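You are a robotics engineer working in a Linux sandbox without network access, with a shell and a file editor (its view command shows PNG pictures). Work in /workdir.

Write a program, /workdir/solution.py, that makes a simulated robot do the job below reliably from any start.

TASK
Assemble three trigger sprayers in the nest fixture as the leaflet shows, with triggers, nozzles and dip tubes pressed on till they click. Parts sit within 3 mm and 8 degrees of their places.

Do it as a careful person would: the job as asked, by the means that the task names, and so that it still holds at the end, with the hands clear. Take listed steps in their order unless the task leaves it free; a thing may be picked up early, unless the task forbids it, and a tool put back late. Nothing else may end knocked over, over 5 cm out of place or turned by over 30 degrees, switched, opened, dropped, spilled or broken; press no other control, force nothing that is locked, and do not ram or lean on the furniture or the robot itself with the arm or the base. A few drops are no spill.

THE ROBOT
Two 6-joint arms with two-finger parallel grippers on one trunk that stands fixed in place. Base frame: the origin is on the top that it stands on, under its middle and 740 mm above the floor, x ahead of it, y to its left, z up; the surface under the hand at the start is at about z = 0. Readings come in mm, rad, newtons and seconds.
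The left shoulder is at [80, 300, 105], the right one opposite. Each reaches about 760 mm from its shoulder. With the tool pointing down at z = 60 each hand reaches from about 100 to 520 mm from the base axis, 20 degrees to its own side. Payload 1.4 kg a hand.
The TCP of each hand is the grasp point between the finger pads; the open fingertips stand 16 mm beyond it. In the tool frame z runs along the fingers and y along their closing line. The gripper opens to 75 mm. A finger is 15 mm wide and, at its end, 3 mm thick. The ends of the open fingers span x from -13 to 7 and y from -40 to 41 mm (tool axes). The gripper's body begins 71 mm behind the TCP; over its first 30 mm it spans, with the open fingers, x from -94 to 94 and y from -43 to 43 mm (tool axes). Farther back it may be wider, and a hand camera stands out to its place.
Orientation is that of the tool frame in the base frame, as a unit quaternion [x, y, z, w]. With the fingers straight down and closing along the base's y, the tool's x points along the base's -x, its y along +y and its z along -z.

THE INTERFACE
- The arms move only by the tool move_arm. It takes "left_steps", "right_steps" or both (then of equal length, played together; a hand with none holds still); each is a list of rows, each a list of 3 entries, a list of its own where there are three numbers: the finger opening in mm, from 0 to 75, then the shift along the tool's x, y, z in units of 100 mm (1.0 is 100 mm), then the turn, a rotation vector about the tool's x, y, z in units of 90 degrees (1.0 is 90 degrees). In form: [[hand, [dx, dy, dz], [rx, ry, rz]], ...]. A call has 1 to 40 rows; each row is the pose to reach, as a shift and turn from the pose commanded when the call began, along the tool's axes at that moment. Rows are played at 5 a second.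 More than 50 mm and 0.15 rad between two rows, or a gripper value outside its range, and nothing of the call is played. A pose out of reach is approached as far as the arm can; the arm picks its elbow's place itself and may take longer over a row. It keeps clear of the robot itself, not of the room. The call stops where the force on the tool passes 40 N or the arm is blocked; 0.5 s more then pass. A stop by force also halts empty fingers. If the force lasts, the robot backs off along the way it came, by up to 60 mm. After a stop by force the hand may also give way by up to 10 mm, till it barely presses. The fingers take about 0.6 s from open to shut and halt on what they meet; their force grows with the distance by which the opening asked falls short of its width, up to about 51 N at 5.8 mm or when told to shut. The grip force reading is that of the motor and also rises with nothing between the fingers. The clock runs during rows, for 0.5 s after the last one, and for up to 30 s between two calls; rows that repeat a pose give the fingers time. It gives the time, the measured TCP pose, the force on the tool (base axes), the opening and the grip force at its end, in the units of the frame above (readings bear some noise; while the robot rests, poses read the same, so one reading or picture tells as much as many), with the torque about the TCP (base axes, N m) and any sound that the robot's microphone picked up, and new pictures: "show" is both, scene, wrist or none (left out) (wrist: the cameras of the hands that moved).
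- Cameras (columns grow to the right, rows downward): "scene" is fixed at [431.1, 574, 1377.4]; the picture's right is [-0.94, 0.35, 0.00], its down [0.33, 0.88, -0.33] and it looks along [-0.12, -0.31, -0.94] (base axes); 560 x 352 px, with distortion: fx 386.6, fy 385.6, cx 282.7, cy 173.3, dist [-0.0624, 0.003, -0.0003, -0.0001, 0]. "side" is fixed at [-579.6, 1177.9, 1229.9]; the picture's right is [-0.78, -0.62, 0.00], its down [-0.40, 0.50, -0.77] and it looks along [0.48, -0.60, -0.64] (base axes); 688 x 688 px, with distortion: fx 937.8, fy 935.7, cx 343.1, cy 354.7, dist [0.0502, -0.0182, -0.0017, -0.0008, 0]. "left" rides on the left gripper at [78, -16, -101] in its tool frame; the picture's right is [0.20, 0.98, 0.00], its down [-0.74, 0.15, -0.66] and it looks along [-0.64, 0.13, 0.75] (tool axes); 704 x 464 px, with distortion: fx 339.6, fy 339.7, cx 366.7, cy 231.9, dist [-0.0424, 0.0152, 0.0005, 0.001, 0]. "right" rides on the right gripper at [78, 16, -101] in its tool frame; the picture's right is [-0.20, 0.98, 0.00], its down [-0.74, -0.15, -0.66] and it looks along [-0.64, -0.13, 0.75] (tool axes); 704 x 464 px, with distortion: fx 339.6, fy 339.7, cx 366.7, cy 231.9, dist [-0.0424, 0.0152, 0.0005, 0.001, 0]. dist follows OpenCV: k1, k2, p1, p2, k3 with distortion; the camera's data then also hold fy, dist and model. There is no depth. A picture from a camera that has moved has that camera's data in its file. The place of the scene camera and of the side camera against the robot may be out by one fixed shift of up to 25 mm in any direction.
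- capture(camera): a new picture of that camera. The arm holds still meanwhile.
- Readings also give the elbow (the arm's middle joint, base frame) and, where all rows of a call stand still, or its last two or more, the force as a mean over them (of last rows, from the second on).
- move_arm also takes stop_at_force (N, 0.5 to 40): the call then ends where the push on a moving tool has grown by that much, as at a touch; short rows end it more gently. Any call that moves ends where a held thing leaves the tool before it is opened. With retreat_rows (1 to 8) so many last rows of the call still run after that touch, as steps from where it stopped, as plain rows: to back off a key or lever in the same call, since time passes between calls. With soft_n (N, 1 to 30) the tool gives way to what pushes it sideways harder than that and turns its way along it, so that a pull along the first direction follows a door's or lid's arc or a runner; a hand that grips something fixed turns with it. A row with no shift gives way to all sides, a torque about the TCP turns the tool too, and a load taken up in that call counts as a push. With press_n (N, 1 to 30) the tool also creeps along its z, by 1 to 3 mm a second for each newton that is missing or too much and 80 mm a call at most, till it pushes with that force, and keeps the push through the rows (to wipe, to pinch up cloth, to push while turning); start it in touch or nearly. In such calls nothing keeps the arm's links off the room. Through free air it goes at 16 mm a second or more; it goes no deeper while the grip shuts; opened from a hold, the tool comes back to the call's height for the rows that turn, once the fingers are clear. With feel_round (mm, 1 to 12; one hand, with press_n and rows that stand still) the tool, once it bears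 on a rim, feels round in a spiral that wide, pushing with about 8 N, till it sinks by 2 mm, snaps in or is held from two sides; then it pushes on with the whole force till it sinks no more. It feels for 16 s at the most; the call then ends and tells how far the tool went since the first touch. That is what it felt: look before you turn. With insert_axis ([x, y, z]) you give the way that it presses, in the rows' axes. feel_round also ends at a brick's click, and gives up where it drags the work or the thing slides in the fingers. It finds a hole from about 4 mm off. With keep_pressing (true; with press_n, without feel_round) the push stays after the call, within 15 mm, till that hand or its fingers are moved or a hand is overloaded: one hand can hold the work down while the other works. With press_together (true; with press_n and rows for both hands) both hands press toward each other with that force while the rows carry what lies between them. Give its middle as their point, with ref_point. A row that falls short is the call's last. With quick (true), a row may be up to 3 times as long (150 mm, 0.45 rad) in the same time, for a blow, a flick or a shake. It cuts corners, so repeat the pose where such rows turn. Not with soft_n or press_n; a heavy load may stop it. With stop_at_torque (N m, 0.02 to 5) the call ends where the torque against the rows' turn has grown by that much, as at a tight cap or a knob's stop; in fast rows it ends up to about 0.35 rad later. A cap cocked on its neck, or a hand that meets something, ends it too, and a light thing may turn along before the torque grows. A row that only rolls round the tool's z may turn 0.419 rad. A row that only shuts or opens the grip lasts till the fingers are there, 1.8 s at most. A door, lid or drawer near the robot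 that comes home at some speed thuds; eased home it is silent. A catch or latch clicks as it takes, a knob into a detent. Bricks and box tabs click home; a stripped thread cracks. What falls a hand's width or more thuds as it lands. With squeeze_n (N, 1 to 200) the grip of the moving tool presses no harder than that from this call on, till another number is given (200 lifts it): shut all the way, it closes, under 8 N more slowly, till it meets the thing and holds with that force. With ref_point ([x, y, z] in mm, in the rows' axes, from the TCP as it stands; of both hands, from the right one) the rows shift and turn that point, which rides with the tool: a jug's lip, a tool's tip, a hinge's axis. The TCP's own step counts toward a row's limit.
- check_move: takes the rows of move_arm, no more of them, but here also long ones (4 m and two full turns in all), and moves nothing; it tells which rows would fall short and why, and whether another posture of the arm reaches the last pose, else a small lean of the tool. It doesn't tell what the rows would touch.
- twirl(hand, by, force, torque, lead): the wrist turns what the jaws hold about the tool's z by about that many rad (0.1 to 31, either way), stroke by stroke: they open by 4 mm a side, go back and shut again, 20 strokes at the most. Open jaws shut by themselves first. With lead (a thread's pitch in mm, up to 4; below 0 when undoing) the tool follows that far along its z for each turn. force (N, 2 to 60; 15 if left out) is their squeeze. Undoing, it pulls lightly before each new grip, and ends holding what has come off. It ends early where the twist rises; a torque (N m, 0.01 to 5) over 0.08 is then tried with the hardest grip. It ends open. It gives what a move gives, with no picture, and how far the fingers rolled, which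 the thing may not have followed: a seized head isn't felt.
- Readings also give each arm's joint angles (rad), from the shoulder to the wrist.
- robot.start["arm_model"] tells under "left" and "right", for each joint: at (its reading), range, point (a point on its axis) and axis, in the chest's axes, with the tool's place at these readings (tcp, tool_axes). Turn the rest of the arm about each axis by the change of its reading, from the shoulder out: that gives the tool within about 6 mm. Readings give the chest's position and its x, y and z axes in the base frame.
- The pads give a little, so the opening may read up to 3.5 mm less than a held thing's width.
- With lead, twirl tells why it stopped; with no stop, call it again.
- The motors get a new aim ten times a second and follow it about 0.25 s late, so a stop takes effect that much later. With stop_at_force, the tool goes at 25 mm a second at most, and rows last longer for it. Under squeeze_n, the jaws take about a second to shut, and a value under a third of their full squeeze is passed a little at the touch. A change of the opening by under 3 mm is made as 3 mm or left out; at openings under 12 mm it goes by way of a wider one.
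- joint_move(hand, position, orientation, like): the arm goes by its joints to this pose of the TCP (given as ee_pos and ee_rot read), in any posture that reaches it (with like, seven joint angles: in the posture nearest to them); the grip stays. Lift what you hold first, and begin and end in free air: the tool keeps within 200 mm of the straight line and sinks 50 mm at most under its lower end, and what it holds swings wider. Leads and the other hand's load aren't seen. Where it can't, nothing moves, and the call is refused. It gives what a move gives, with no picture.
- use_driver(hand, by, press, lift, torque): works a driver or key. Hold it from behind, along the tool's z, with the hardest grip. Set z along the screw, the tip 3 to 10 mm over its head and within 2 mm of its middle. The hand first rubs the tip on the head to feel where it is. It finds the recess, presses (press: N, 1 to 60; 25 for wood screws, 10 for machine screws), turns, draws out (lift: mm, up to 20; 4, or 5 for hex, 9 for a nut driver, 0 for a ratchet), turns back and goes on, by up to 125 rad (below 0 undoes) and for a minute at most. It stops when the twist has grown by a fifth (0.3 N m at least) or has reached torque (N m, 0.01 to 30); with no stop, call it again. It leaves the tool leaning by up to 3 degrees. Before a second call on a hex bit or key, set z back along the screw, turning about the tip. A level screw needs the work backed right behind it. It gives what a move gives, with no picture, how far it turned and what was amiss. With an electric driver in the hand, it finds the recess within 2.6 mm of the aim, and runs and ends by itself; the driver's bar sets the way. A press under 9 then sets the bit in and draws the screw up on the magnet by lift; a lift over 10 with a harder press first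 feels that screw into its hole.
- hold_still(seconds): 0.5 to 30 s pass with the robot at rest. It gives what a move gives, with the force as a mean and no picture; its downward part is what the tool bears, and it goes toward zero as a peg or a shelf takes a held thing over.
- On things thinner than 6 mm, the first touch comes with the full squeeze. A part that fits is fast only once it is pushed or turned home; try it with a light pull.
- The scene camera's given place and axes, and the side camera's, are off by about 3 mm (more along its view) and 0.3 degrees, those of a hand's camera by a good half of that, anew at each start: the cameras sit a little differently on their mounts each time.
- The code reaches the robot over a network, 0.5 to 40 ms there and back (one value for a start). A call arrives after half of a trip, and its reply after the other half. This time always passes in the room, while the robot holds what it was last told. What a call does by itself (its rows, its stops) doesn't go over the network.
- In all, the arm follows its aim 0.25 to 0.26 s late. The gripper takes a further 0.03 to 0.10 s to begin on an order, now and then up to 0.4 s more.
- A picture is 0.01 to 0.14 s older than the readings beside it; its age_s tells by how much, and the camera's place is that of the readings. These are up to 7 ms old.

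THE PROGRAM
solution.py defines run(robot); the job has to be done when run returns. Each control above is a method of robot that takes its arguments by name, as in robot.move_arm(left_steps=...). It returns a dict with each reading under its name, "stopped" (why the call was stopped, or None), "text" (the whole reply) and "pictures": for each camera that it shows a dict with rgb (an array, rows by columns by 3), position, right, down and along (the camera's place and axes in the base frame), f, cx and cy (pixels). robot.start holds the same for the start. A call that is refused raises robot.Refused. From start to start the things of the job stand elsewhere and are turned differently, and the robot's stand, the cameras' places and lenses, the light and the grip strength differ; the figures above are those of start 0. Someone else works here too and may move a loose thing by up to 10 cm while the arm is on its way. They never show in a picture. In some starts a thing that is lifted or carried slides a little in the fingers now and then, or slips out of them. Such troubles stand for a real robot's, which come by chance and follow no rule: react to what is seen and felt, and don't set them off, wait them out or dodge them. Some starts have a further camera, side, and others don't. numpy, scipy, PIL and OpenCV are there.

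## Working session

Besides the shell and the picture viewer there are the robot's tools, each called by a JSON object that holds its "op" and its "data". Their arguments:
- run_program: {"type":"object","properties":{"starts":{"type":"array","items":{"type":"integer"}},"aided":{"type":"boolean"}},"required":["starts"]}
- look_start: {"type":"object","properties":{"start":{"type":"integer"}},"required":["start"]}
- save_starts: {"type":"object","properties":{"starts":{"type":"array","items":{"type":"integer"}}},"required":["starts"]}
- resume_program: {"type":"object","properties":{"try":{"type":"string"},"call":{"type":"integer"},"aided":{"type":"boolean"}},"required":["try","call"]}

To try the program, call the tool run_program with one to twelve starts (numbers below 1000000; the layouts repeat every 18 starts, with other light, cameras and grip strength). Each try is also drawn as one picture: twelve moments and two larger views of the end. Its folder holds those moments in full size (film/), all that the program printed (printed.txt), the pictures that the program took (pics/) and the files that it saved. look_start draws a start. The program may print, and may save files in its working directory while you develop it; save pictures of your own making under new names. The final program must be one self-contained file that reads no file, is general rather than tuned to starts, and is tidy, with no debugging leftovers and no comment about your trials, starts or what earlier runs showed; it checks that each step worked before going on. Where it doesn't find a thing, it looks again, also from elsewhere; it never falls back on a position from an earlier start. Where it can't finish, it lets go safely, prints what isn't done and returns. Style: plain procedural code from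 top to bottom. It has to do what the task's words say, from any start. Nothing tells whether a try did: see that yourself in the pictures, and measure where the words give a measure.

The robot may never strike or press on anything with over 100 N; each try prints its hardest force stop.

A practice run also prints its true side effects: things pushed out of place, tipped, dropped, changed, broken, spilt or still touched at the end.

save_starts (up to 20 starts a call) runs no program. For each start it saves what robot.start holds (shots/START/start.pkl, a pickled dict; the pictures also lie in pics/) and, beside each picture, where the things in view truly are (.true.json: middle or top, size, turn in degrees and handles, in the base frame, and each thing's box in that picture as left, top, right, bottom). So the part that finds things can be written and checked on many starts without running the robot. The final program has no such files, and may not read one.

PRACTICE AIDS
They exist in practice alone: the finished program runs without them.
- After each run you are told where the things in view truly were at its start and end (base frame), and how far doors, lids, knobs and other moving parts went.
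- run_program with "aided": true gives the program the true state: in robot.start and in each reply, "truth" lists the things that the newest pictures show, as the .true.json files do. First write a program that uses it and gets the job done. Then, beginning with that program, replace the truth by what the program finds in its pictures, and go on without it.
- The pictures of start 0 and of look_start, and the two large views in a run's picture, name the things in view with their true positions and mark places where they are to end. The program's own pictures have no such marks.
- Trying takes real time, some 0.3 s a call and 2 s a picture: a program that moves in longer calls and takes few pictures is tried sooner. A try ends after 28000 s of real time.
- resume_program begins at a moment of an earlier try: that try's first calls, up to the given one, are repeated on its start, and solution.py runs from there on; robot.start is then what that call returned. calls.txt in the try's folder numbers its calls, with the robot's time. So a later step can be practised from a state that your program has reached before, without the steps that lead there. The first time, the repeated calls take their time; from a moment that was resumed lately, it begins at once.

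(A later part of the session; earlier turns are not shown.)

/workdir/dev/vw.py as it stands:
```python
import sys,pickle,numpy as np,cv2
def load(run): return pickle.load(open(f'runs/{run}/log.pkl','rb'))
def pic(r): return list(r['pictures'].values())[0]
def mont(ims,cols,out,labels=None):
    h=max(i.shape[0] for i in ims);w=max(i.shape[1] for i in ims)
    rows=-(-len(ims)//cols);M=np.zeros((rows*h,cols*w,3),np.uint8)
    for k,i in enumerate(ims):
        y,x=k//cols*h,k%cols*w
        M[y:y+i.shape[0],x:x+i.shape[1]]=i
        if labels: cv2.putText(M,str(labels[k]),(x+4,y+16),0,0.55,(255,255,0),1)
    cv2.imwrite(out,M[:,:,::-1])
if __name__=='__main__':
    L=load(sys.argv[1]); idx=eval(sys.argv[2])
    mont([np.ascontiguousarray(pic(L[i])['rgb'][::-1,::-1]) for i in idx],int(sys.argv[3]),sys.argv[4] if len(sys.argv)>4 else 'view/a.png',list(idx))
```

```bash
cd /workdir && cat src/d_see.py src/e_space.py
```

```text
# ---------------------------------------------------------------- pictures

def new_thing(kind, pose, mm=10.0, rad=0.2):
    """A thing's pose is fitted about its home, to which it is held as firmly as told."""
    return Record(kind=kind, shape=SHAPES[kind], pose=pose, home=pose,
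                  firm=np.diag(spread(mm, rad) ** -2.0))


def fingers_at(tool, width):
    return [new_thing(kind, tool @ shift(y=side * width / 2), 1e-3, 1e-5)
            for kind, side in (("finger+", 1), ("finger-", -1))]


def camera_pose(raw):
    T = shift(*raw["position"])
    T[:3, :3] = Rotation.from_matrix(
        np.transpose([raw["right"], raw["down"], raw["along"]])).as_matrix()
    return T


def colour_maps(rgb, clear):
    """How much each pixel looks like each material, judged against the table's blue."""
    logs = np.log(cv2.GaussianBlur(rgb.astype(np.float32), (0, 0), 1.1) + 8)
    samples = logs[clear][::7]
    hue = 2 * samples[:, 0] - 1.4 * samples[:, 1] - 0.6 * samples[:, 2]
    table = samples[hue < np.percentile(hue, 3) + 0.16]
    red, green, blue = np.moveaxis(logs - np.median(table, 0), 2, 0)
    warm, tint = red - blue, (red + blue) / 2 - green

    def ramp(values, low, high):
        return np.clip((values - low) / (high - low), 0, 1)

    solid = ramp(warm + 2.5 * tint, 0.08, 0.28)
    pale = ramp(tint, 0.02, 0.045) * ramp(green - warm, -0.7, -0.5)
    cream = ramp(warm - 3 * tint, 0.34, 0.44) * ramp(green, -0.8, -0.5)
    light = solid * ramp(tint, 0.2, 0.12) * np.max([pale, cream, ramp(green, 0.15, 0.35)], 0)
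    maps = {"solid": solid, "violet": ramp(tint, 0.12, 0.36), "light": light}
    return {name: (255 * values).astype(np.uint8) for name, values in maps.items()}


def new_view(arm, raw):
    smooth = cv2.GaussianBlur(raw["rgb"].astype(np.float32), (0, 0), 0.7)
    gx = cv2.Scharr(smooth, cv2.CV_32F, 1, 0).astype(np.int16)
    gy = cv2.Scharr(smooth, cv2.CV_32F, 0, 1).astype(np.int16)
    view = Record(arm=arm, q=arm.q, width=arm.width, terms=error_terms(arm, arm.q, arm.way),
                  rgb=raw["rgb"], gx=gx, gy=gy, grain=max(np.median(length(gx[::4, ::4])), 12.0),
                  size=np.array(raw["rgb"].shape[1::-1]), centre=np.array([raw["cx"], raw["cy"]]),
                  focal=np.array([raw["f"], raw.get("fy", raw["f"])]),
                  lens=np.array(raw.get("dist", np.zeros(5)), float))
    place_camera(view)
    view.clear = ~silhouette(view, own_fingers(view), 4)
    view.clear[int(CLEAR_ROWS * view.size[1]):] = False
    view.colours = colour_maps(view.rgb, view.clear)
    return view


def cameras_at(arm, views, errors):
    """Where the arm's model has the views' cameras, for each row of errors."""
    q = np.array([view.q + errors @ view.terms.T for view in views])
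    return base_pose(arm, errors) @ tool_at(arm, q) @ arm.mount


def place_camera(view):
    view.pose = view.home = cameras_at(view.arm, [view], view.arm.error)[0]
    J = jacobian(view.arm, view.q, view.home[:3, 3])
    view.firm = np.linalg.inv(J @ J.T * 0.0012 ** 2 + np.diag(spread(0.2, 0.0007) ** 2))


def project(view, points):
    """Pixels of points that are given in the camera's frame."""
    z = np.maximum(points[..., Z], 1.0)
    x, y = np.clip(points[..., X] / z, -1.6, 1.6), np.clip(points[..., Y] / z, -1.6, 1.6)
    k1, k2, p1, p2, k3 = view.lens
    r = x * x + y * y
    gain = 1 + r * (k1 + r * (k2 + r * k3)) + 2 * (p1 * y + p2 * x)
    return np.stack([x * gain + p2 * r, y * gain + p1 * r], -1) * view.focal + view.centre


def pixels(view, points):
    return project(view, apply(inv(view.pose), points))


def rays(view, spots):
    K = np.diag([*view.focal, 1.0])
    K[:2, 2] = view.centre
    flat = cv2.undistortPoints(np.array(spots, float).reshape(-1, 1, 2), K, view.lens)[:, 0]
    return unit(np.column_stack([flat, np.ones(len(flat))]))


def value_at(image, spots):
    """The image's values at the given pixels; zero outside it."""
    u, v = np.rint(spots[..., 0]).astype(int), np.rint(spots[..., 1]).astype(int)
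    inside = (u >= 0) & (u < image.shape[1]) & (v >= 0) & (v < image.shape[0])
    return image[v * inside, u * inside] * inside


def silhouette(view, things, grow=0):
    mask = np.zeros(view.size[::-1], np.uint8)
    for thing in things:
        for solid in thing.shape.solids:
            points = apply(inv(view.pose) @ thing.pose, solid)
            if len(points) <= 16:
                points = np.linspace(points, points[:, None], 9).reshape(-1, 3)
            points = points[np.abs(points[:, :2]).max(1) < 1.6 * points[:, Z]]
            if len(points):
                outline = cv2.convexHull(np.rint(16 * project(view, points)).astype(np.int32))
                cv2.fillConvexPoly(mask, outline, 1, cv2.LINE_8, 4)
    return cv2.dilate(mask, None, iterations=grow) > 0


def own_fingers(view):
    return fingers_at(view.pose @ inv(view.arm.mount), view.width)


def hidden(thing, eye, points, slack):
    """Which points lie behind the thing, shrunk by slack, as seen from the eye."""
    back = inv(thing.pose)
    eye = apply(back, [eye])[0]
    lines = apply(back, points) - eye
    out = np.zeros(len(points), bool)
    centre = thing.shape.middle - eye
    nearest = lines * np.clip(lines @ centre / (lines ** 2).sum(1), 0, 1)[:, None]
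    near = np.flatnonzero(length(nearest - centre) < thing.shape.radius + 2)
    for planes in thing.shape.planes if len(near) else ():
        rate = lines[near] @ planes[:, :3].T
        rate[np.abs(rate) < 1e-9] = 1e-9
        t = -(planes[:, :3] @ eye + planes[:, 3] + slack) / rate
        out[near] |= np.where(rate < 0, t, 0).max(1) < np.where(rate > 0, t, 1).min(1).clip(max=1)
    return out


def visible_edges(view, thing, others):
    """Indices of the thing's edge samples that should show in the picture."""
    form = thing.shape
    toward = unit((inv(thing.pose) @ view.pose)[:3, 3] - form.points)
    a, b = (toward * form.n1).sum(1), (toward * form.n2).sum(1)
    index = np.flatnonzero((a * b < 0) | (form.sharp & (np.minimum(a, b) > 0.12)))
    spots = pixels(view, apply(thing.pose, form.points[index]))
    index = index[((spots > 3) & (spots < view.size * [1, CLEAR_ROWS] - 4)).all(1)]
    for other in [thing] + [o for o in others if o is not thing]:
        if len(index):
            points = apply(thing.pose, form.points[index])
            index = index[~hidden(other, view.pose[:3, 3], points, 0.15)]
    return index


def find_edges(view, thing, others, reach):
    """The picture's strongest edges within reach pixels of each visible edge sample.

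    A wide search goes by the outline of the thing's colour alone, which is never ambiguous.
    """
    form = thing.shape
    index = visible_edges(view, thing, others)
    wide = reach > 3.5 and not thing.kind.startswith("finger")
    if wide and len(index):
        eye = view.pose[:3, 3]
        beside = apply(thing.pose, form.points[index] + 0.8 * (form.n1 + form.n2)[index])
        behind = beside + 300 * unit(beside - eye)
        alike = [o for o in [thing, *others] if o.kind in VIOLET or thing.kind not in VIOLET]
        index = index[~np.any([hidden(o, eye, behind, 0) for o in alike], 0)]
    if len(index) < 10:
        return None
    spots = pixels(view, apply(thing.pose, form.points[index]))
    ahead = pixels(view, apply(thing.pose, (form.points + form.along)[index])) - spots
    along = unit(ahead)
    across = along[:, ::-1] * [-1, 1]
    offsets = np.arange(-reach - 0.5, reach + 0.6, 0.5)
    probe = (spots[:, None] + offsets[:, None] * across[:, None]).astype(np.float32)
    if wide:
        outward = pixels(view, apply(thing.pose, (form.points + form.n1 + form.n2)[index])) - spots
        outward = (across * np.sign((across * outward).sum(1, keepdims=True)))[:, None]
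        colour = view.colours["violet" if thing.kind in VIOLET else "solid"]
        power = sum(share * cv2.remap(colour, (probe + far * outward).astype(np.float32), None,
                                      cv2.INTER_LINEAR, borderMode=cv2.BORDER_REPLICATE)
                    for far, share in ((-2, 1.0), (-0.7, 1.0), (0.7, -1.0), (2, -1.0), (4, -0.5)))
        power, skew, grain = np.maximum(power, 0), 0, 35
    else:
        gx, gy = (cv2.remap(g, probe, None, cv2.INTER_CUBIC) for g in (view.gx, view.gy))
        rise = gx * across[:, 0, None, None] + gy * across[:, 1, None, None]
        skew = length(gx * along[:, 0, None, None] + gy * along[:, 1, None, None])[:, 1:-1]
        power, grain = length(rise) * (rise.sum(2) * form.shade[index, None] >= 0), view.grain
    left, mid, right = power[:, :-2], power[:, 1:-1], power[:, 2:]
    peaks = np.where((mid >= left) & (mid > right) & (skew < 0.5 * mid), mid, 0)
    offsets = offsets[1:-1] + 0.25 * (left - right) / np.minimum(left - 2 * mid + right, -1e-6)
    best = np.argsort(-peaks, 1)[:, :3]
    peaks, offsets = np.take_along_axis(peaks, best, 1), np.take_along_axis(offsets, best, 1)
    peaks = peaks * (peaks > np.maximum(2.2 * grain, 0.3 * peaks[:, :1]))
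    span = np.minimum(length(ahead) / 3, 1)
    return Record(view=view, thing=thing, index=index, spots=spots, across=across, span=span,
                  offsets=np.where(peaks > 0, offsets, 1e3),
                  weights=span[:, None] * peaks ** 2 / (peaks ** 2 + (7 * grain) ** 2))


def edge_misses(found):
    """For each sample: pixels to the nearest edge, its weight, and the slope in space."""
    view = found.view
    points = apply(found.thing.pose, found.thing.shape.points[found.index])
    seen = apply(inv(view.pose), points)
    misses = ((project(view, seen) - found.spots) * found.across).sum(1)[:, None] - found.offsets
    pick = np.arange(len(points)), np.abs(misses).argmin(1)
    flat = found.across * view.focal / seen[:, Z:]
    slope = np.column_stack([flat, -(flat * seen[:, :2]).sum(1) / seen[:, Z]])
    return misses[pick], found.weights[pick], slope @ view.pose[:3, :3].T, points


def in_sight(view, thing):
    x, y, z = apply(inv(view.pose) @ thing.pose, [thing.shape.middle])[0]
    size = thing.shape.radius
    return (abs(x) < 1.2 * z + 1.6 * size and -0.8 * z - 1.3 * size < y < 0.45 * z + 1.1 * size
            and length([x, y, z]) < 500 + size)


def all_edges(views, things, others, reach):
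    found = []
    for view in views:
        around = list({id(t): t for t in [*things, *others] if in_sight(view, t)}.values())
        around += own_fingers(view)
        found += [find_edges(view, t, around, reach) for t in things if in_sight(view, t)]
    return [f for f in found if f]


def adjust(views, things, reaches, others=(), arms=(), steady=False):
    """Fit the things' poses to the pictures, with the given arms' errors and the cameras' poses.

    Steady cameras stay where they are.
    """
    nodes = [*views, *things]
    slot = {id(node): np.arange(6) + 6 * k for k, node in enumerate(nodes)}
    count = len(ERROR_MEAN)
    slot.update({id(arm): np.arange(count) + 6 * len(nodes) + count * k
                 for k, arm in enumerate(arms)})
    size = 6 * len(nodes) + count * len(arms)
    before = [view.pose for view in views]
    for span in reaches:
        edges = all_edges(views, things, others, span)
        for scale in (span / 2, span / 3, span / 4):
            terms, slopes = [], {}
            for arm in arms:
                terms.append((slot[id(arm)], np.eye(count), (arm.error - ERROR_MEAN) / ERROR_SPREAD))
                own = [view for view in views if view.arm is arm]
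                trials = arm.error + 0.01 * ERROR_SPREAD * np.eye(count + 1, count, -1)
                for view, cameras in zip(own, cameras_at(arm, own, trials)):
                    view.home = cameras[0]
                    slopes[id(view)] = gap(cameras[1:], cameras[0]).T / 0.01
            for k, node in enumerate(nodes):
                columns, J = slot[id(node)], np.eye(6)
                if id(node) in slopes:
                    columns = np.concatenate([columns, slot[id(node.arm)]])
                    J = np.hstack([J, -slopes[id(node)]])
                root = np.linalg.cholesky(node.firm).T
                home = before[k] if steady and k < len(views) else node.home
                terms.append((columns, root @ J, root @ gap(node.pose, home)))
            for found in edges:
                miss, weight, slope, points = edge_misses(found)
                weight = weight / (1 + (miss / scale) ** 2) ** 2
                root = np.sqrt(weight * 30 / (30 + weight.sum())) / max(0.4 * scale, 0.25)
                J = np.hstack([slope, np.cross(points - found.thing.pose[:3, 3], slope),
                               -slope, -np.cross(points - found.view.pose[:3, 3], slope)])
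                terms.append((np.concatenate([slot[id(found.thing)], slot[id(found.view)]]),
                              J * root[:, None], miss * root))
            H, b = np.zeros((size, size)), np.zeros(size)
            for columns, J, miss in terms:
                H[np.ix_(columns, columns)] += J.T @ J
                b[columns] += J.T @ miss
            step = -np.linalg.solve(H, b)
            for node in nodes:
                node.pose = nudge(node.pose, step[slot[id(node)]])
            for arm in arms:
                set_error(arm, arm.error + ERROR_SPREAD * step[slot[id(arm)]])
    for view, pose in zip(views, before if steady else ()):
        view.pose = pose


def edge_share(views, thing, others=()):
    """The share of the thing's visible edges that the pictures bear out, and how many show."""
    hits = total = 0.0
    for found in all_edges(views, [thing], others, 1.5):
        hits += found.span @ (np.abs(found.offsets).min(1) < 0.9)
        total += found.span.sum()
    return hits / max(total, 1e-9), total


# ---------------------------------------------------------------- calibration

def fit_mount(arm, views):
    """Find how the camera sits on the hand from the outlines of its own fingers."""
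    given = arm.mount
    firm = np.diag(spread(4, 0.003) ** -2.0)
    for reach in (14, 9, 5, 3, 2):
        edges = []
        for view in views:
            local = Record(**{**vars(view), "pose": arm.mount})
            fingers = fingers_at(np.eye(4), view.width)
            edges += [find_edges(local, finger, fingers, reach) for finger in fingers]
        for scale in (reach / 2, reach / 3, reach / 4):
            H, b = firm.copy(), firm @ gap(arm.mount, given)
            for found in filter(None, edges):
                found.view.pose = arm.mount
                miss, weight, slope, points = edge_misses(found)
                weight = weight / (1 + (miss / scale) ** 2) ** 2 / (2 * scale) ** 2
                J = -np.hstack([slope, np.cross(points - arm.mount[:3, 3], slope)])
                H += J.T @ (J * weight[:, None])
                b += J.T @ (miss * weight)
            arm.mount = nudge(arm.mount, -np.linalg.solve(H, b))


def rough_calibration(arm, views):
    """Find the joint offsets at which the lines of sight to matched features meet."""
    sift = cv2.SIFT_create(900, contrastThreshold=0.015)
    features = []
    for view in views:
        clear = cv2.erode(view.clear.astype(np.uint8), None, iterations=6)
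        keys, looks = sift.detectAndCompute(view.rgb, clear)
        features.append((rays(view, [k.pt for k in keys]), looks) if len(keys) > 8 else None)
    pairs = []
    for i, j in zip(*np.triu_indices(len(views), 1)):
        if features[i] and features[j]:
            matches = cv2.BFMatcher().knnMatch(features[i][1], features[j][1], 2)
            matches = [m for m, second in matches if m.distance < 0.75 * second.distance]
            pairs += [(i, j, *features[i][0][m.queryIdx], *features[j][0][m.trainIdx],
                       min(1, 20 / len(matches))) for m in matches]
    if len(pairs) < 40:
        return
    pairs = np.array(pairs)
    first, second = pairs[:, :2].astype(int).T
    for scale in np.geomspace(0.06, 0.002, 24):
        trials = arm.error + 0.01 * ERROR_SPREAD * np.eye(7, len(ERROR_MEAN), -1)
        cameras = cameras_at(arm, views, trials)
        a = np.einsum("nkij,nj->kni", cameras[first, :, :3, :3], pairs[:, 2:5])
        b = np.einsum("nkij,nj->kni", cameras[second, :, :3, :3], pairs[:, 5:8])
        base = np.swapaxes(unit(cameras[second, :, :3, 3] - cameras[first, :, :3, 3]), 0, 1)
        misses = (np.cross(a, base) * b).sum(2) / np.hypot(
            length(np.cross(a, base)), length(np.cross(b, base)) + 1e-6)
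        J = (misses[1:] - misses[0]) / 0.01
        weight = pairs[:, 8] / (1 + (misses[0] / scale) ** 2) ** 2 / (2 * scale) ** 2
        step = np.zeros(len(ERROR_MEAN))
        step[:6] = np.linalg.solve(J * weight @ J.T + np.eye(6), J @ (misses[0] * weight)
                                   + ((arm.error - ERROR_MEAN) / ERROR_SPREAD)[:6])
        set_error(arm, arm.error - step * ERROR_SPREAD)
    for view in views:
        place_camera(view)

# ---------------------------------------------------------------- keeping clear

MAP_CORNER, MAP_SIZE = np.array([-300, -800]), np.array([1200, 1800])
MARGINS = (1.5, 3, 6, 13)       # sideways room that the height maps allow for


def skin(solid, spacing):
    """Points spread over the faces and edges of a convex solid."""
    hull = ConvexHull(np.array(solid, float))
    mix = np.array([(a, b, 24 - a - b) for a in range(25) for b in range(25 - a)]) / 24
    points = (mix @ hull.points[hull.simplices]).reshape(-1, 3)
    planes = np.unique(hull.equations.round(2) + 0.0, axis=0, return_index=True)[1]
    faces = np.abs(points @ hull.equations[planes, :3].T + hull.equations[planes, 3]) < 0.01
    points, kept = points[np.argsort(-faces.sum(1), kind="stable")], []
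    while len(points):
        kept.append(points[0])
        points = points[length(points - points[0]) > spacing]
    return np.array(kept)


def finger_skin():
    levels = [rect(back, front, inner, outer, z) for z, back, front, inner, outer in FINGER]
    return np.vstack([levels[0], skin(levels[0] + levels[1], 5), skin(levels[1] + levels[4], 10)])


FINGER_SKIN = finger_skin()
PALM_SKIN = np.vstack([skin(box(-96, 12, -47, 47, -100, -60), 14),
                       skin(box(-80, -8, -36, 36, -200, -100), 20),
                       skin(box(10, 72, -28, 28, -128, -108), 16),
                       skin(box(70, 102, -32, 32, -126, -93), 12)])
BALL = unit(np.array(box(-1, 1, -1, 1, -1, 1) + ring(0, 0, 0, 1, count=4) + [(0, 0, -1)]))


def height_map(things):
    """The height of the tallest thing over each square mm of the table."""
    heights = np.zeros(MAP_SIZE, np.uint8)
    for thing in things:
        for solid, planes in zip(thing.shape.solids, thing.shape.planes):
            cells = apply(thing.pose, solid)[:, :2] - MAP_CORNER
            low, high = np.clip([cells.min(0), cells.max(0) + 2], 0, MAP_SIZE).astype(int)
            x, y = np.ogrid[low[X]:high[X], low[Y]:high[Y]]
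            top, bottom = 255.0, -1.0
            for a, b, c, d in planes @ inv(thing.pose):
                z = (0.3 - d - a * (x + MAP_CORNER[X]) - b * (y + MAP_CORNER[Y]))
                if c > -1e-3:
                    top = np.minimum(top, z / max(c, 1e-3))
                else:
                    bottom = np.maximum(bottom, z / c)
            patch = heights[low[X]:high[X], low[Y]:high[Y]]
            patch[:] = np.maximum(patch, np.where(top >= np.minimum(bottom, 255), top, 0))
    return heights


def obstacles(things):
    """Height maps that are widened by each of the margins."""
    heights = height_map(things)
    return np.array([cv2.dilate(heights, (np.hypot(*np.ogrid[-13:14, -13:14]) <= margin)
                                .astype(np.uint8)) for margin in MARGINS])


def cells_of(points):
    cells = np.clip((points[..., :2] - MAP_CORNER + 0.5).astype(int), 0, MAP_SIZE - 1)
    return cells[..., X], cells[..., Y]


def headroom(maps, arm, q, opening, load=None):
    """How far the hand stays above things, for each row of joint angles and each margin."""
    frames = [arm.base @ frame for frame in links(arm, q)]
    fingers = FINGER_SKIN + np.reshape(opening, (-1, 1, 1)) * [0, 0.5, 0]
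    fine = apply(frames[6], np.hstack([fingers, fingers * [1, -1, 1]]))
    fine[..., Z] -= np.tile(np.interp(FINGER_SKIN[:, Z], (-60, TIP), (3, 0)), 2)
    if load is not None:
        fine = np.hstack([fine, apply(frames[6], load)])
    coarse = np.hstack([apply(frames[6], PALM_SKIN)]
                       + [frames[k][:, None, :3, 3] + 42 * BALL for k in (3, 4)])
    here, there = cells_of(fine), cells_of(coarse)
    rooms = np.minimum([(fine[..., Z] - heights[here]).min(1) for heights in maps], np.repeat(
        [(coarse[..., Z] - heights[there]).min(1) - 2 for heights in maps[2:]], 2, 0))
    local = apply(inv(frames[1]) @ frames[6], PALM_SKIN[::2])
    local[..., Z] -= np.clip(local[..., Z], 0, UPPER_ARM)
    return np.where(length(local).min(1) > 48, rooms, -99).T


def way_cost(maps, arm, stops, opening, load, ends):
    """The length of a way through joint angles, plus a toll where it comes close to things."""
    size = np.abs(np.diff(stops, axis=0)) @ [300, 300, 300, 150, 120, 60]
    q = np.vstack([np.linspace(a, b, int(s / 16) + 2) for a, b, s in zip(stops, stops[1:], size)])
    tools = hand_at(arm, q)
    apart = np.min([length(gap(tools, end) * spread(1, 100)) for end in ends], 0)
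    room = headroom(maps, arm, q, opening, load)[np.arange(len(q)), np.digitize(apart, (8, 20, 45))]
    return size.sum() + 1000 * max(0, (np.minimum(0.25 * apart, 14) - room).max())


def raised(arm, q):
    """Postures above the given one and nearer to the shoulder."""
    T = hand_at(arm, q)
    foot = shift(60, 300 * arm.side) @ turn(Z, -arm.side * q[0])
    out, _, z = (inv(foot) @ T)[:3, 3]
    level = foot @ turn(Y, np.pi - np.array([20, 45]) * DEG) @ turn(Z, -arm.side * q[5])
    options = []
    for pull, height in ((0, z + 35), (0, 115), (40, 125), (0, 150), (100, 150), (out - 260, 165)):
        poses = np.array([T, *level])
        poses[:, :3, 3] = T[:3, 3] - pull * foot[:3, X] + [0, 0, max(0, height - z)]
        options += [option for option in reach(arm, poses) if leeway(option) > 0.08][:2]
    return options


def travel(job, arm, goal, opening=None, load=None):
    """Go to the given joint angles round whatever stands in the way."""
    maps = obstacles(job.furniture + job.parts)
    start = true_joints(arm, arm.q)
    opening = arm.opening if opening is None else opening
    common = max(opening, arm.width), load, hand_at(arm, [start, goal])
    best = way_cost(maps, arm, [start, goal], *common), [goal]
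    if best[0] > np.abs(goal - start) @ [300, 300, 300, 150, 120, 60] + 1:
        ups, downs = ([(0, end)] + [(way_cost(maps, arm, [end, q], *common), q)
                                    for q in raised(arm, end)] for end in (start, goal))
        ways = [(a + b, np.abs(up - down) @ [300, 300, 300, 150, 120, 60], up, down)
                for a, up in ups for b, down in downs]
        for cost, size, up, down in sorted(ways, key=lambda way: way[0] + way[1]):
            if cost + size < best[0]:
                cost += way_cost(maps, arm, [up, down], *common)
                best = min(best, (cost, [up, down, goal]), key=lambda way: way[0])
    arm.opening = opening
    note("travel", arm.name, round(best[0]), len(best[1]))
    return follow(job, arm, best[1])
```

```bash
cd /workdir && cat src/f_find.py src/g_parts.py dev/exp.py dev/wrap.py dev/build.sh
```

```text
# ---------------------------------------------------------------- finding the furniture

def table_grid(step, z=0.0):
    x, y = np.mgrid[-90:700:step, -520:820:step]
    return np.stack([x, y, np.full(x.shape, z)], -1).astype(float)


def view_weight(view, points):
    """How well a view shows points: 1 from near and above, 0 out of sight."""
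    toward = view.pose[:3, 3] - points
    far = length(toward)
    return (value_at(view.clear, pixels(view, points)) * toward[..., Z] / far
            * 200 / np.maximum(far, 130))


def best_views(views, points, count):
    weights = np.array([view_weight(view, points).mean() for view in views])
    return [views[k] for k in np.argsort(-weights)[:count] if weights[k] > 0.05]


def footprint_scores(ground, kind, yaw, step):
    """How well the thing's footprint, with bare table round it, matches the map at each place."""
    low, high = SHAPES[kind].corners.min(0), SHAPES[kind].corners.max(0)
    grid = np.mgrid[-240:241:step, -240:241:step, 0:1].T[0].swapaxes(0, 1)
    x, y, _ = np.moveaxis(apply(turn(Z, -yaw), grid), 2, 0)
    back = 30 if kind == "leaflet" else high[X]
    along, across = (x > low[X]) & (x < back), np.abs(y) < high[Y]
    zones = [(along & across, 1), (across & (np.abs(x - low[X] + 7) < 7), -0.4),
             (along & (np.abs(np.abs(y) - high[Y] - 7) < 7), -0.5),
             (along & across & ((x < low[X] + 14) | (np.abs(y) > high[Y] - 14)), 1)]
    return cv2.filter2D(ground, -1, sum(zone * share / zone.sum() for zone, share in zones),
                        borderType=cv2.BORDER_CONSTANT)


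def find_furniture(views, known, kind):
    """Look for a tray, the fixture or the leaflet; None if the pictures don't show it."""
    grid = table_grid(4, 3.0)
    bare, filled = np.zeros((2, *grid.shape[:2]))
    for view in views:
        spots = pixels(view, grid)
        weight = view_weight(view, grid) ** 3 * ~value_at(silhouette(view, known, 3), spots)
        solid = value_at(view.colours["light" if kind == "leaflet" else "solid"], spots) / 255
        bare, filled = bare + 2 * weight * (1 - solid), filled + weight * solid
    ground = (filled - bare) / (filled + bare + 1e-3)
    yaws = np.arange(-39, 40, 3) * DEG
    scores = np.array([footprint_scores(ground, kind, yaw, 4) for yaw in yaws])
    for _ in range(3):
        k, i, j = np.unravel_index(scores.argmax(), scores.shape)
        scores[:, length(grid - grid[i, j]) < 30] = -9
        thing = new_thing(kind, shift(*grid[i, j, :2]) @ turn(Z, yaws[k]))
        thing.firm = np.diag(np.array([20, 20, 0.02, 1e-4, 1e-4, 0.1]) ** -2.0)
        near = best_views(views, apply(thing.pose, thing.shape.points[::9]), 4)
        shares = []
        for view in near:
            loose = new_thing(kind, thing.pose, 5, 0.02)
            adjust([view], [loose], (16, 9, 5, 3, 2), known, steady=True)
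            shares.append(edge_share([view], loose, known)[0])
        if near and max(shares) > 0.5:
            return thing
    return None


# ---------------------------------------------------------------- finding the parts

def resting(kind, *turns):
    """Poses of a part on the floor with its middle over the origin, from (pitch, roll) pairs."""
    form = SHAPES[kind]
    poses = np.array([turn(Y, pitch * DEG) @ turn(X, roll * DEG) for pitch, roll in turns])
    poses = poses @ shift(*-form.middle)
    return shift(z=-apply(poses, form.corners)[..., Z].min(1)) @ poses


RESTS = {"body": resting("body", (0, 0), (-27.5, 0), (2.2, 90), (2.2, -90), (90, 0), (-90, 0)),
         "tube": resting("tube", (0, 0), (-2.6, 0)),
         "trigger": resting("trigger", (-33.5, 0), (0, 90), (0, -90), (15.5, 180), (0, 0), (90, 0)),
         "nozzle": resting("nozzle", (0, 0), (90, 0), (0, 180)),
         "piston": resting("piston", (0, 0), (90, 0), (0, 180))}
LEANS = {kind: resting(kind, *[(pitch, roll) for pitch in range(-75, 76, 15) for roll in rolls])
         for kind, rolls in (("body", range(0, 360, 45)), ("trigger", range(0, 360, 30)),
                             ("nozzle", (0, 45, 135, 180)), ("piston", (0, 180)), ("tube", (0,)))}


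def own_colour(kind):
    return "violet" if kind in VIOLET else "light"


def evidence(view, kind, known):
    """For each pixel: above 0 where it speaks for a new part of this kind, below where against."""
    known = [thing for thing in known if in_sight(view, thing)]
    colour = view.colours[own_colour(kind)] / np.float32(255)
    if kind in VIOLET:
        alike = [thing for thing in known if thing.kind in (*VIOLET, "leaflet")]
    else:
        alike = [thing for thing in known if thing.kind not in (*VIOLET, *TRAYS)]
        plain = np.maximum(view.colours["solid"] / np.float32(255) - view.colours["violet"] / 128, 0)
        colour = np.maximum(colour, 0.8 * plain * ~silhouette(view, known, 2))
    signs = 2 * colour - 1
    return np.where(silhouette(view, alike, 2), np.minimum(signs, 0.1), signs).astype(np.float32)


def unhidden(view, points, known):
    shown = np.ones(len(points), bool)
    for thing in known:
        if in_sight(view, thing):
            shown &= ~hidden(thing, view.pose[:3, 3], points, 0)
    return shown


def clearest_views(views, place, known, count):
    """The views that show a place best, and from different sides."""
    points = place + 10 * BALL * [1, 1, 0.4]
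    weights = np.array([view_weight(view, points).mean() for view in views])
    for k in np.flatnonzero(weights):
        weights[k] = (view_weight(views[k], points) * unhidden(views[k], points, known)).mean()
    sides = unit(np.array([view.pose[:3, 3] for view in views]) - place)
    chosen = []
    while len(chosen) < count and weights.max() > 0.08:
        k = weights.argmax()
        chosen.append(views[k])
        weights = weights * np.minimum(1, 0.6 + length(sides - sides[k])) * (np.arange(len(views)) != k)
    return chosen


def likely_places(views, signs, kind, known, floor):
    """Places where the pictures agree on something of the part's colour, best first."""
    points = table_grid(3)
    height, size = {"body": (22, 7), "tube": (13, 2), "piston": (9, 1)}.get(kind, (8, 2))
    points[..., Z] = floor[cells_of(points)]
    points[..., Z] += np.where((points[..., Z] < 2) & (kind == "tube"), 5, height)
    flat = points.reshape(-1, 3)
    marks = [value_at(signs[id(view)] * view.clear, pixels(view, flat)) for view in views]
    some = np.flatnonzero(np.max(marks, 0) > 0.3)
    total, weight = np.zeros((2, len(flat)))
    for view, mark in zip(views, marks):
        share = view_weight(view, flat[some]) ** 2
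        share[share > 0] *= unhidden(view, flat[some][share > 0], known)
        total[some] += share * (mark[some] + 0.3)
        weight[some] += share
    votes = cv2.GaussianBlur((total / (weight + 0.08)).clip(0).reshape(points.shape[:2]), (0, 0),
                             size / 2)
    places = []
    while votes.max() > 0.3 and len(places) < 12:
        places.append(flat[votes.argmax()])
        votes[length((points - places[-1])[..., :2]) < 12 + 3 * size] = 0
    return places


def edge_layers(view, signs, low, high):
    """Part of a picture as edge strengths in eight directions, and its colour's evidence."""
    size = tuple((high - low).tolist())

    def cut(image):
        return cv2.warpAffine(image, np.array([[1.0, 0, -low[0]], [0, 1, -low[1]]]), size)

    gx, gy = cut(view.gx).astype(np.float32), cut(view.gy).astype(np.float32)
    rises = [length(gx * np.cos(a) + gy * np.sin(a)) for a in np.arange(8) * np.pi / 8]
    layers = []
    for k in range(8):
        power = np.maximum(rises[k] - 1.5 * rises[k - 4] - view.grain, 0)
        layers.append(cv2.GaussianBlur(cv2.dilate(power / (power + 8 * view.grain), None), (0, 0), 1))
    return np.array([*layers, cv2.GaussianBlur(cv2.dilate(cut(signs), None), (0, 0), 1)]), cut


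def guesses(views, signs, kind, place, known, floor, rests):
    """The poses near a place, of all rests and turns, that best match the pictures."""
    form = SHAPES[kind]
    yaws = np.arange(0, 360, 4 if kind == "tube" else 10) * DEG
    poses = (turn(Z, yaws)[:, None] @ rests).reshape(-1, 4, 4)
    poses = shift(*place[:2], floor[cells_of(place)]) @ poses
    steps = np.linspace(-1, 1, 21) * {"body": 22, "tube": 48, "trigger": 18}.get(kind, 9)
    moves = np.array([(x, y, 0) for x in steps for y in steps])
    moves = apply(turn(Z, yaws).repeat(len(rests), 0),
                  moves * [1, 0.2 if kind == "tube" else 1, 1])
    level = cv2.erode(floor[:], None, iterations=5)[cells_of(place + moves)].astype(float)
    moves[..., Z] = level - floor[cells_of(place)] + 8 * (level > 4) * (kind == "tube")
    order = np.random.default_rng(0).permutation(len(form.points))
    scores, weights = np.zeros((2, *moves.shape[:2]))
    for view in views:
        toward = unit((inv(poses) @ view.pose)[:, :3, 3] - form.middle)
        a, b = toward @ form.n1[order].T, toward @ form.n2[order].T
        shows = (a * b < 0) | (form.sharp[order] & (np.minimum(a, b) > 0.12))
        index = order[np.argsort(~shows, 1, kind="stable")[:, :70]]
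        spots = pixels(view, apply(poses, form.points[index]))
        ahead = pixels(view, apply(poses, (form.points + form.along)[index])) - spots
        layer = np.rint(np.arctan2(ahead[..., 0], -ahead[..., 1]) * 8 / np.pi).astype(int) % 8
        middles = apply(poses, [form.middle])
        slides = np.rint(pixels(view, middles + moves) - pixels(view, middles)).astype(int)
        spots = np.rint(spots).astype(int)
        low = spots.min((0, 1)) + slides.min((0, 1))
        high = spots.max((0, 1)) + slides.max((0, 1)) + 1
        layers, cut = edge_layers(view, signs[id(view)], low, high)
        front = [t for t in known if t.kind in (*RESTS, "body tray", "fixture")
                 and hidden(t, view.pose[:3, 3], place + 0.5 * form.radius * BALL * [1, 1, 0], 0).any()]
        clear = cut((view.clear & ~silhouette(view, front)).astype(np.uint8))
        layers = np.where(clear, layers[:8] + 0.25 * layers[8], 0.25).astype(np.float32)
        stride = [1, high[0] - low[0]]
        cells = (layer * clear.size + (spots - low) @ stride).astype(np.int32)
        weight = 0.2 + view_weight(view, place + 10 * BALL).mean()
        for k in range(len(poses)):
            scores[k] += weight * layers.take(cells[k, :, None] + slides[k] @ stride).mean(0)
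    best = moves[np.arange(len(poses)), scores.argmax(1)]
    return (shift(*best.T) @ poses)[np.argsort(-scores.max(1))]


def difference(kind, A, B):
    """The angle between two poses of a part, as far as its symmetry lets it show."""
    if kind == "nozzle":
        return np.min([angle_between(A, B @ turn(Z, k * np.pi / 2)) for k in range(4)], 0)
    if kind in ("piston", "tube"):
        axis = Z if kind == "piston" else X
        return np.arccos(np.clip((A[..., :3, axis] * B[..., :3, axis]).sum(-1), -1, 1))
    return angle_between(A, B)


def belief(views, signs, part, known):
    """How well the pictures bear a part out: its edges, less any wrong colour in and round it."""
    share, count = edge_share(views, part, known)
    wrong, area = np.zeros(2), np.full(2, 1e-6)
    for view in views:
        inside = silhouette(view, [part]).astype(np.uint8)
        core = cv2.erode(inside, None)
        rim = cv2.dilate(inside, None, iterations=5) > cv2.dilate(inside, None, iterations=2)
        rows, columns = np.nonzero(core & view.clear)
        if len(rows):
            far = length((inv(view.pose) @ part.pose @ shift(*part.shape.middle))[:3, 3])
            points = apply(view.pose, rays(view, np.column_stack([columns, rows])) * far)
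            shown = unhidden(view, points, [t for t in known if t is not part])
            colour = view.colours["violet" if part.kind in VIOLET else "solid"]
            lacking = (colour < 100) | ((view.colours["violet"] > 128) & (part.kind not in VIOLET))
            wrong += lacking[rows, columns][shown].sum(), (signs[id(view)] > 0.3)[rim & view.clear].sum()
            area += shown.sum(), (rim & view.clear).sum()
    return share * count / (count + 4) - (wrong / area).sum()


def fit_part(views, kind, pose, known, level):
    """Refine a guess, either freely or keeping its height and tilt."""
    part = new_thing(kind, pose, 4, 0.15)
    if level:
        part.firm = np.diag(np.array([6, 6, 0.1, 0.003, 0.003, 0.2]) ** -2.0)
    adjust(views, [part], (6, 3.5, 2.5, 2) if kind in VIOLET else (3.5, 3, 2.5, 2), known, steady=True)
    return part


def supported(part, floor):
    """Whether the part lies on something, and not in it."""
    points = apply(part.pose, part.shape.points)
    above = points[:, Z] - floor[cells_of(points)]
    return above.min() < 2.5 and np.percentile(above, 6) > -2.5


def identify(views, signs, kind, place, known, floor):
    """The part of this kind that best explains the pictures at a place, with its belief."""
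    best = Record(belief=0.0)
    for rests in (RESTS[kind], LEANS[kind]):
        poses = guesses(views, signs, kind, place, known, floor, rests)
        for _ in range(4):
            for level in (True, False) if rests is RESTS[kind] and kind != "tube" else (False,):
                part = fit_part(views, kind, poses[0], known, level)
                part.belief = belief(views, signs, part, known) + 0.05 * level
                if part.belief > best.belief and supported(part, floor):
                    best = part
            poses = poses[difference(kind, poses, poses[0]) > 25 * DEG]
        if not 0.15 < best.belief < 0.6:
            break
    return best
def look(job, arm):
    return new_view(arm, job.robot.capture(camera=arm.name)["pictures"][arm.name])


def run(robot):
    job=Record(robot=robot,clicks=0,furniture=[new_thing('stand',np.eye(4))],parts=[]); arms=[new_arm('left',1,robot.start),new_arm('right',-1,robot.start)]
    for a in arms: follow(job,a,[posture(a,0,260,150,5),posture(a,65,230,165,10)],rest=0)
    for a in arms:
        S=[(s,260,135,0,0,75) for s in (50,20,-10,-35,-60)]+[(s,270,150,8,r,w) for s,r,w in((-55,-50,45),(-30,50,45),(-15,-70,15),(10,70,15),(35,-50,30))]
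        for *p,w in S:
            travel(job,a,posture(a,*p),w); look(job,a)
        travel(job,a,posture(a,65,230,165,10))

# ---- development wrapper
import pickle as _pickle, time as _time, traceback as _tb
_LOG=[]; _NOTES=[]
def note(*a):
    _NOTES.append('%d %s'%(len(_LOG),' '.join(np.array2string(x,precision=2,suppress_small=True,max_line_width=300) if isinstance(x,np.ndarray) else '%.2f'%x if isinstance(x,float) else str(x) for x in a)))
class _Proxy:
    def __init__(s,r): s._r=r; s.start=r.start; s.Refused=r.Refused
    def __getattr__(s,n):
        def f(**k):
            r=getattr(s._r,n)(**k); _LOG.append((n,k,r))
            if r.get('stopped') or 'ound' in r['text'] or 'reach' in r['text']: note('REPLY',r.get('stopped'),[l for l in r['text'].split('\n') if not l.startswith(('left_','right_','chest','t:'))])
            return r
        return f
_run=run
def run(robot):
    t=_time.process_time()
    try: _run(_Proxy(robot))
    except Exception: _NOTES.append(_tb.format_exc()); print(_tb.format_exc()[-600:])
    _pickle.dump((robot.start,_LOG),open('log.pkl','wb')); open('notes.txt','w').write('\n'.join(_NOTES)+'\n')
    print('calls',len(_LOG),'pics',sum(bool(r.get('pictures')) for n,k,r in _LOG),'cpu',round(_time.process_time()-t))
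#!/bin/sh
cd /workdir; cat src/*.py "$@" dev/wrap.py > solution.py
```

```bash
cd /workdir && cat dev/off.py dev/t3.py dev/t.py dev/mock.py; ls runs | head -50; df -h . | tail -1
```

```text
"""offline helpers around src/*"""
import sys,glob,pickle,time,os; sys.path.insert(0,'/workdir/dev')
for f in sorted(glob.glob('/workdir/src/*.py')): exec(compile(open(f).read(),f,'exec'))
from vw import mont
from mock import truth
np.set_printoptions(linewidth=200,suppress=True,precision=2)
RUNS=sorted(glob.glob('/workdir/runs/011_*'))
def nominal(s):
    T=shift(77.6,-16*s,-101.5); T[:3,:3]=Rotation.from_matrix(np.array([[.2*s,.98,0],[-.74,.15*s,-.66],[-.64,.13*s,.75]]).T).as_matrix(); return nudge(T,[0,0,0,0,0,-.0035*s])
def load_views(run):
    L=pickle.load(open(run+'/log.pkl','rb'))
    arms={n:Record(name=n,side=s,error=ERROR_MEAN.copy(),mount=nominal(s),trim=np.eye(4),table_colour=np.log([88,113,143])) for n,s in(('left',1),('right',-1))}; V=[]
    for a in arms.values(): a.first=np.array([0.003,0.435,1.272,1.429,1.56,0.0]); a.first_terms=error_terms(a,a.first,np.zeros(6)); set_error(a,ERROR_MEAN)
    for r in L:
        a=arms[r['h']]; a.q,a.way,a.width=r['q'],r['way'],r['w']; V.append(new_view(a,r['raw']))
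    return list(arms.values()),V
def overlay(v,things,size=500,pad=15,gamma=.7,crop=None,dots=True):
    U=[pixels(v,apply(t.pose,t.shape.points[visible_edges(v,t,list(things)+own_fingers(v))])) for t in things]
    A=np.array([[0,0],v.size]) if crop is None else pixels(v,np.vstack([apply(t.pose,t.shape.corners) for t in crop])).clip(0,v.size)
    if crop is None: pad=0
    lo,hi=A.min(0)-pad,A.max(0)+pad; s=size/(hi-lo).max()
    im=cv2.warpAffine(v.rgb,np.array([[-s,0,s*hi[0]],[0,-s,s*hi[1]]]),tuple(((hi-lo)*s).astype(int).tolist()),flags=cv2.INTER_CUBIC)
    im=((im/255.)**gamma*255).astype(np.uint8)
    if dots:
      for k,u in enumerate(U):
        for x,y in (hi-u)*s: cv2.circle(im,(int(x*16),int(y*16)),8,[(255,0,0),(0,255,0),(255,255,0),(255,0,255)][k%4],-1,cv2.LINE_AA,4)
    return im
def mosaic(V,x0=-80,x1=720,y0=-450,y1=780,s=1.,z=0,T=np.eye(4)):
    Yg,Xg=np.meshgrid(np.arange(y1,y0,-1/s),np.arange(x1,x0,-1/s)); P=apply(T,np.stack([Xg,Yg,Xg*0+z],-1))
    acc=0;W=1e-12
    for v in V:
        uv=pixels(v,P); m=~silhouette(v,own_fingers(v),5); m[360:]=0; d=v.pose[:3,3]-P
        w=value_at(m,uv)*(d[...,2]/length(d)*200/length(d))**6
        acc=acc+cv2.remap(v.rgb,uv.astype(np.float32),None,cv2.INTER_LINEAR)*w[...,None]; W=W+w
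    return ((acc/W[...,None]/255)**.7*255).astype(np.uint8)
def calibrated(run,f='dev/cal1.pkl'):
    arms,V=load_views(run); c=pickle.load(open('/workdir/'+f,'rb'))[run]
    for a,(m,e) in zip(arms,c[0]): a.mount=m; set_error(a,e)
    for v,p in zip(V,c[1]): place_camera(v); v.pose=p
    return arms,V,c[2]
def ticks(im,x0,x1,y0,y1,s):
    im=im.copy()
    for x in range(int(x0)//20*20+20,int(x1),20): cv2.putText(im,'-%d'%x,(0,int((x1-x)*s)+4),0,0.35,(255,255,0),1)
    for y in range(int(y0)//20*20+20,int(y1),20): cv2.putText(im,'|%d'%y,(int((y1-y)*s)-1,10),0,0.35,(255,255,0),1)
    return im
note=lambda *a:None
from scipy.spatial import cKDTree
def param_step(kind,build,th,scenes,reach,fixed=(),prior=.3):
    """scenes: list of (views, things of this kind, others)"""
    keys=[k for k in th if k not in fixed]; S=SHAPES[kind]
    def d(k):
        P=build(**{**th,k:th[k]+1e-4}).points; D=(P[cKDTree(P).query(S.points)[1]]-S.points)/1e-4; D[length(D)>300]=0; return D
    dP=np.stack([d(k) for k in keys],2); n=len(keys); HH=np.eye(n)*prior; bb=np.zeros(n)
    for V,T,O in scenes:
        nodes=V+T; sl={id(x):n+6*i+np.arange(6) for i,x in enumerate(nodes)}; H=np.zeros((n+6*len(nodes),)*2); b=np.zeros(len(H))
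        for x in nodes: c=sl[id(x)]; H[np.ix_(c,c)]+=x.firm; b[c]+=x.firm@gap(x.pose,x.home)
        for f in all_edges(V,T,O,reach):
            m,w,g,P=edge_misses(f); w=w/(1+(m/(reach/2.5))**2)**2
            J=np.hstack([np.einsum('ni,nik->nk',g@f.thing.pose[:3,:3],dP[f.index]),g,np.cross(P-f.thing.pose[:3,3],g),-g,-np.cross(P-f.view.pose[:3,3],g)]); c=np.r_[np.arange(n),sl[id(f.thing)],sl[id(f.view)]]
            H[np.ix_(c,c)]+=J.T@(J*w[:,None]); b[c]+=J.T@(m*w)
        K=np.linalg.solve(H[n:,n:],H[n:,:n]); HH+=H[:n,:n]-H[:n,n:]@K; bb+=b[:n]-K.T@b[n:]
    for k,v in zip(keys,-np.linalg.solve(HH,bb)): th[k]=round(float(th[k]+v),3)
    SHAPES[kind]=build(**th)
    for V,T,O in scenes:
        for t in T: t.shape=SHAPES[kind]
MID=dict(body=[-10.5,0,35.1],trigger=[-14.7,0,13],nozzle=[0,0,8],piston=[0,0,10],tube=[-54.3,0,0])
def true_pose(t):
    k=t['name'].split()[-1]; R=turn(Z,(t['yaw']+90)*DEG)@turn(Y,0 if k=='tube' else -t['tilt']*DEG)
    return k,shift(*t['centre'])@R@shift(*-np.array(MID[k]))
def true_things(run):
    T={}
    for t in truth(int(run.split('start')[-1]))+sum([r['truth'] or [] for r in pickle.load(open(run+'/log.pkl','rb'))],[]): T[t['name'],tuple(t['centre'])]=t
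    return [t for t in T.values() if t['name']!='leaflet']
def plain_things(run):
    out=[]
    for t in true_things(run):
        k,T=true_pose(t)
        if k=='tube' or t['tilt'] in(0,27,33):
            if k!='tube': low=apply(T,SHAPES[k].corners)[:,2].min(); T=shift(z=(8 if low>5 else 0)-low)@T
            out.append(new_thing(k,T,.3,.01)); out[-1].firm[2,2]=100
    return out
def load_log(run):
    start,L=pickle.load(open(run+'/log.pkl','rb')); arms={n:new_arm(n,s,start) for n,s in(('left',1),('right',-1))}; V=[]
    for n,k,r in L:
        if n=='move_arm':
            a=arms['left' if 'left_steps' in k else 'right']; b=a.q; take_readings(a,r); a.way=np.clip(a.way+(a.q-b)/.002,-1,1)
        if n=='capture': V.append(new_view(arms[k['camera']],r['pictures'][k['camera']]))
    return list(arms.values()),V
R12=sorted(glob.glob('/workdir/runs/012_*'))
exec(open('dev/off.py').read())
cal=pickle.load(open('dev/cal13.pkl','rb'))
def scene(run):
    arms,V=load_log(run); c=cal[run]
    for a,(m,e) in zip(arms,c[0]): a.mount=m; set_error(a,e)
    for v,p in zip(V,c[1]): place_camera(v); v.pose=p
    return arms,V,[new_thing(k,p) for k,p in c[2]]
if __name__=='__main__':
  for run in [R12[i] for i in eval(sys.argv[1])]:
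    arms,V,F=scene(run); floor=height_map(F); P=[]; TR=[t for t in truth(int(run[-3:])) if t['name']!='leaflet']; print(run)
    for kind in RESTS:
        t0=time.time(); signs={id(v):evidence(v,kind,F+P) for v in V}; pl=likely_places(V,signs,kind,F+P,floor); out=[]; t1=time.time()
        for place in pl:
            if any(length(apply(p.pose,p.shape.points)-place).min()<7 for p in P): continue
            vs=clearest_views(V,place,F+P,3)
            if not vs: continue
            p=identify(vs,signs,kind,place,F+P,floor)
            c=apply(p.pose,[MID[kind]])[0] if p.belief else place
            t=min([t for t in TR if kind in t['name']],key=lambda t:length(c-t['centre'])); d=length(c-t['centre'])
            out.append('%.2f/%d/%.0fmm'%(p.belief,len(vs),d)+('/%.0fd'%(difference(kind,p.pose,true_pose(t)[1])/DEG) if d<20 and p.belief else ''))
            if p.belief>.42: P.append(p); signs={id(v):evidence(v,kind,F+P) for v in V}
        print(' ',kind,*out,'t %.1f %.1f'%(t1-t0,time.time()-t1))
exec(open('dev/off.py').read())
kind=sys.argv[1]; S=SHAPES[kind]; hit=np.zeros(len(S.points)); tot=hit+1e-3; C=[]
NM={'btray':'body tray','ptray':'parts tray'}
for run in RUNS:
    arms,V,T=calibrated(run,'dev/cal3.pkl'); T=[new_thing(NM.get(k,k),p) for k,p in T]
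    for t in T:
        if t.kind!=kind: continue
        for v in best_views(V,apply(t.pose,S.corners),3):
            p=new_thing(kind,t.pose,1,.02); O=[o for o in T if o is not t]; adjust([v],[p],(2,2),O,steady=True)
            for f in all_edges([v],[p],O,1.5): hit[f.index]+=np.abs(f.offsets).min(1)<.9; tot[f.index]+=1
            w=view_weight(v,apply(p.pose,S.corners))
            if w.min()>0: C.append((length(v.pose[:3,3]-p.pose[:3,3]),overlay(v,[p],400,crop=[p],pad=6,dots=False,gamma=1.4),overlay(v,[p],400,crop=[p],pad=6,gamma=1.4)))
C.sort(key=lambda c:c[0]); ims=[c[1] for c in C[:4]]+[c[2] for c in C[:4]]+[c[1] for c in C[4:8]]
for az in (20,110,200,290):
    im=np.zeros((400,400,3),np.uint8); P=apply(turn(X,-65*DEG)@turn(Z,az*DEG),S.points-S.middle)*190/S.radius
    for (x,y,z),h,n in zip(P,hit,tot):
        if n>4: cv2.circle(im,(int(200+x),int(200-y)),2,(int(255*(1-h/n)),int(255*h/n),0),-1)
    ims.append(im)
mont(ims,4,'view/a.png')
import sys,pickle,json,glob,runpy,os; sys.path.insert(0,'/workdir/dev')
from kin import *
def truth(s):
    T={}
    for f in glob.glob(f'/workdir/shots/{s%18}/pics/*.true.json'):
        for t in json.load(open(f))['things']: T[(t['name'],tuple(t['centre']))]=t
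    return list(T.values())
class Mock:
    class Refused(Exception): pass
    def __init__(s,n):
        s.start=pickle.load(open(f'/workdir/shots/{n}/start.pkl','rb')); s.start['truth']=truth(n); s.st=dict(s.start,text='',stopped=None); s.n=0; s.pics=0
        s.T={h:(np.array(s.start[h+'_ee_pos']),Rot.from_quat(s.start[h+'_ee_rot']).as_matrix()) for h in SIDE}
    def move_arm(s,**kw):
        s.n+=1
        for h in SIDE:
            rows=kw.get(h+'_steps')
            if not rows: continue
            assert len(rows)<=40
            p0,R0=s.T[h]; pp,RR=p0,R0
            for w,d,r in rows:
                p=p0+R0@np.array(d)*100; R=R0@Rot.from_rotvec(np.array(r)*np.pi/2).as_matrix()
                assert np.linalg.norm(p-pp)<50 and Rot.from_matrix(RR.T@R).magnitude()<0.15 and margin(h,p,R)>0,(p,ik(h,p,R))
                pp,RR=p,R
            s.T[h]=p,R; s.st[h+'_ee_pos']=p.tolist(); s.st[h+'_ee_rot']=Rot.from_matrix(R).as_quat().tolist(); s.st[h+'_width']=w; s.st[h+'_joint angles']=np.insert(ik(h,p,R),2,0).tolist()
        return dict(s.st)
    def hold_still(s,**k): return dict(s.st)
    def capture(s,camera): s.pics+=1; return dict(text='',pictures={camera:s.start['pictures'][camera]})
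if __name__=='__main__':
    os.chdir('/tmp')
    for n in sys.argv[1:]:
        m=Mock(int(n)); runpy.run_path('/workdir/solution.py')['run'](m); print(n,'calls',m.n,'pics',m.pics)
002_start1
003_start0
004_start0
005_start0
005_start19
006_start0
006_start18
006_start36
007_start18
007_start54
008_start16
008_start8
008_start9
009_start16
009_start8
009_start9
010_start0
010_start18
011_start110
011_start112
011_start113
011_start115
011_start116
011_start117
011_start118
011_start123
011_start124
012_start126
012_start127
012_start129
012_start131
012_start132
012_start137
012_start138
012_start139
012_start140
012_start143
/dev/vda        252G  2.7G   79G   4% /
```

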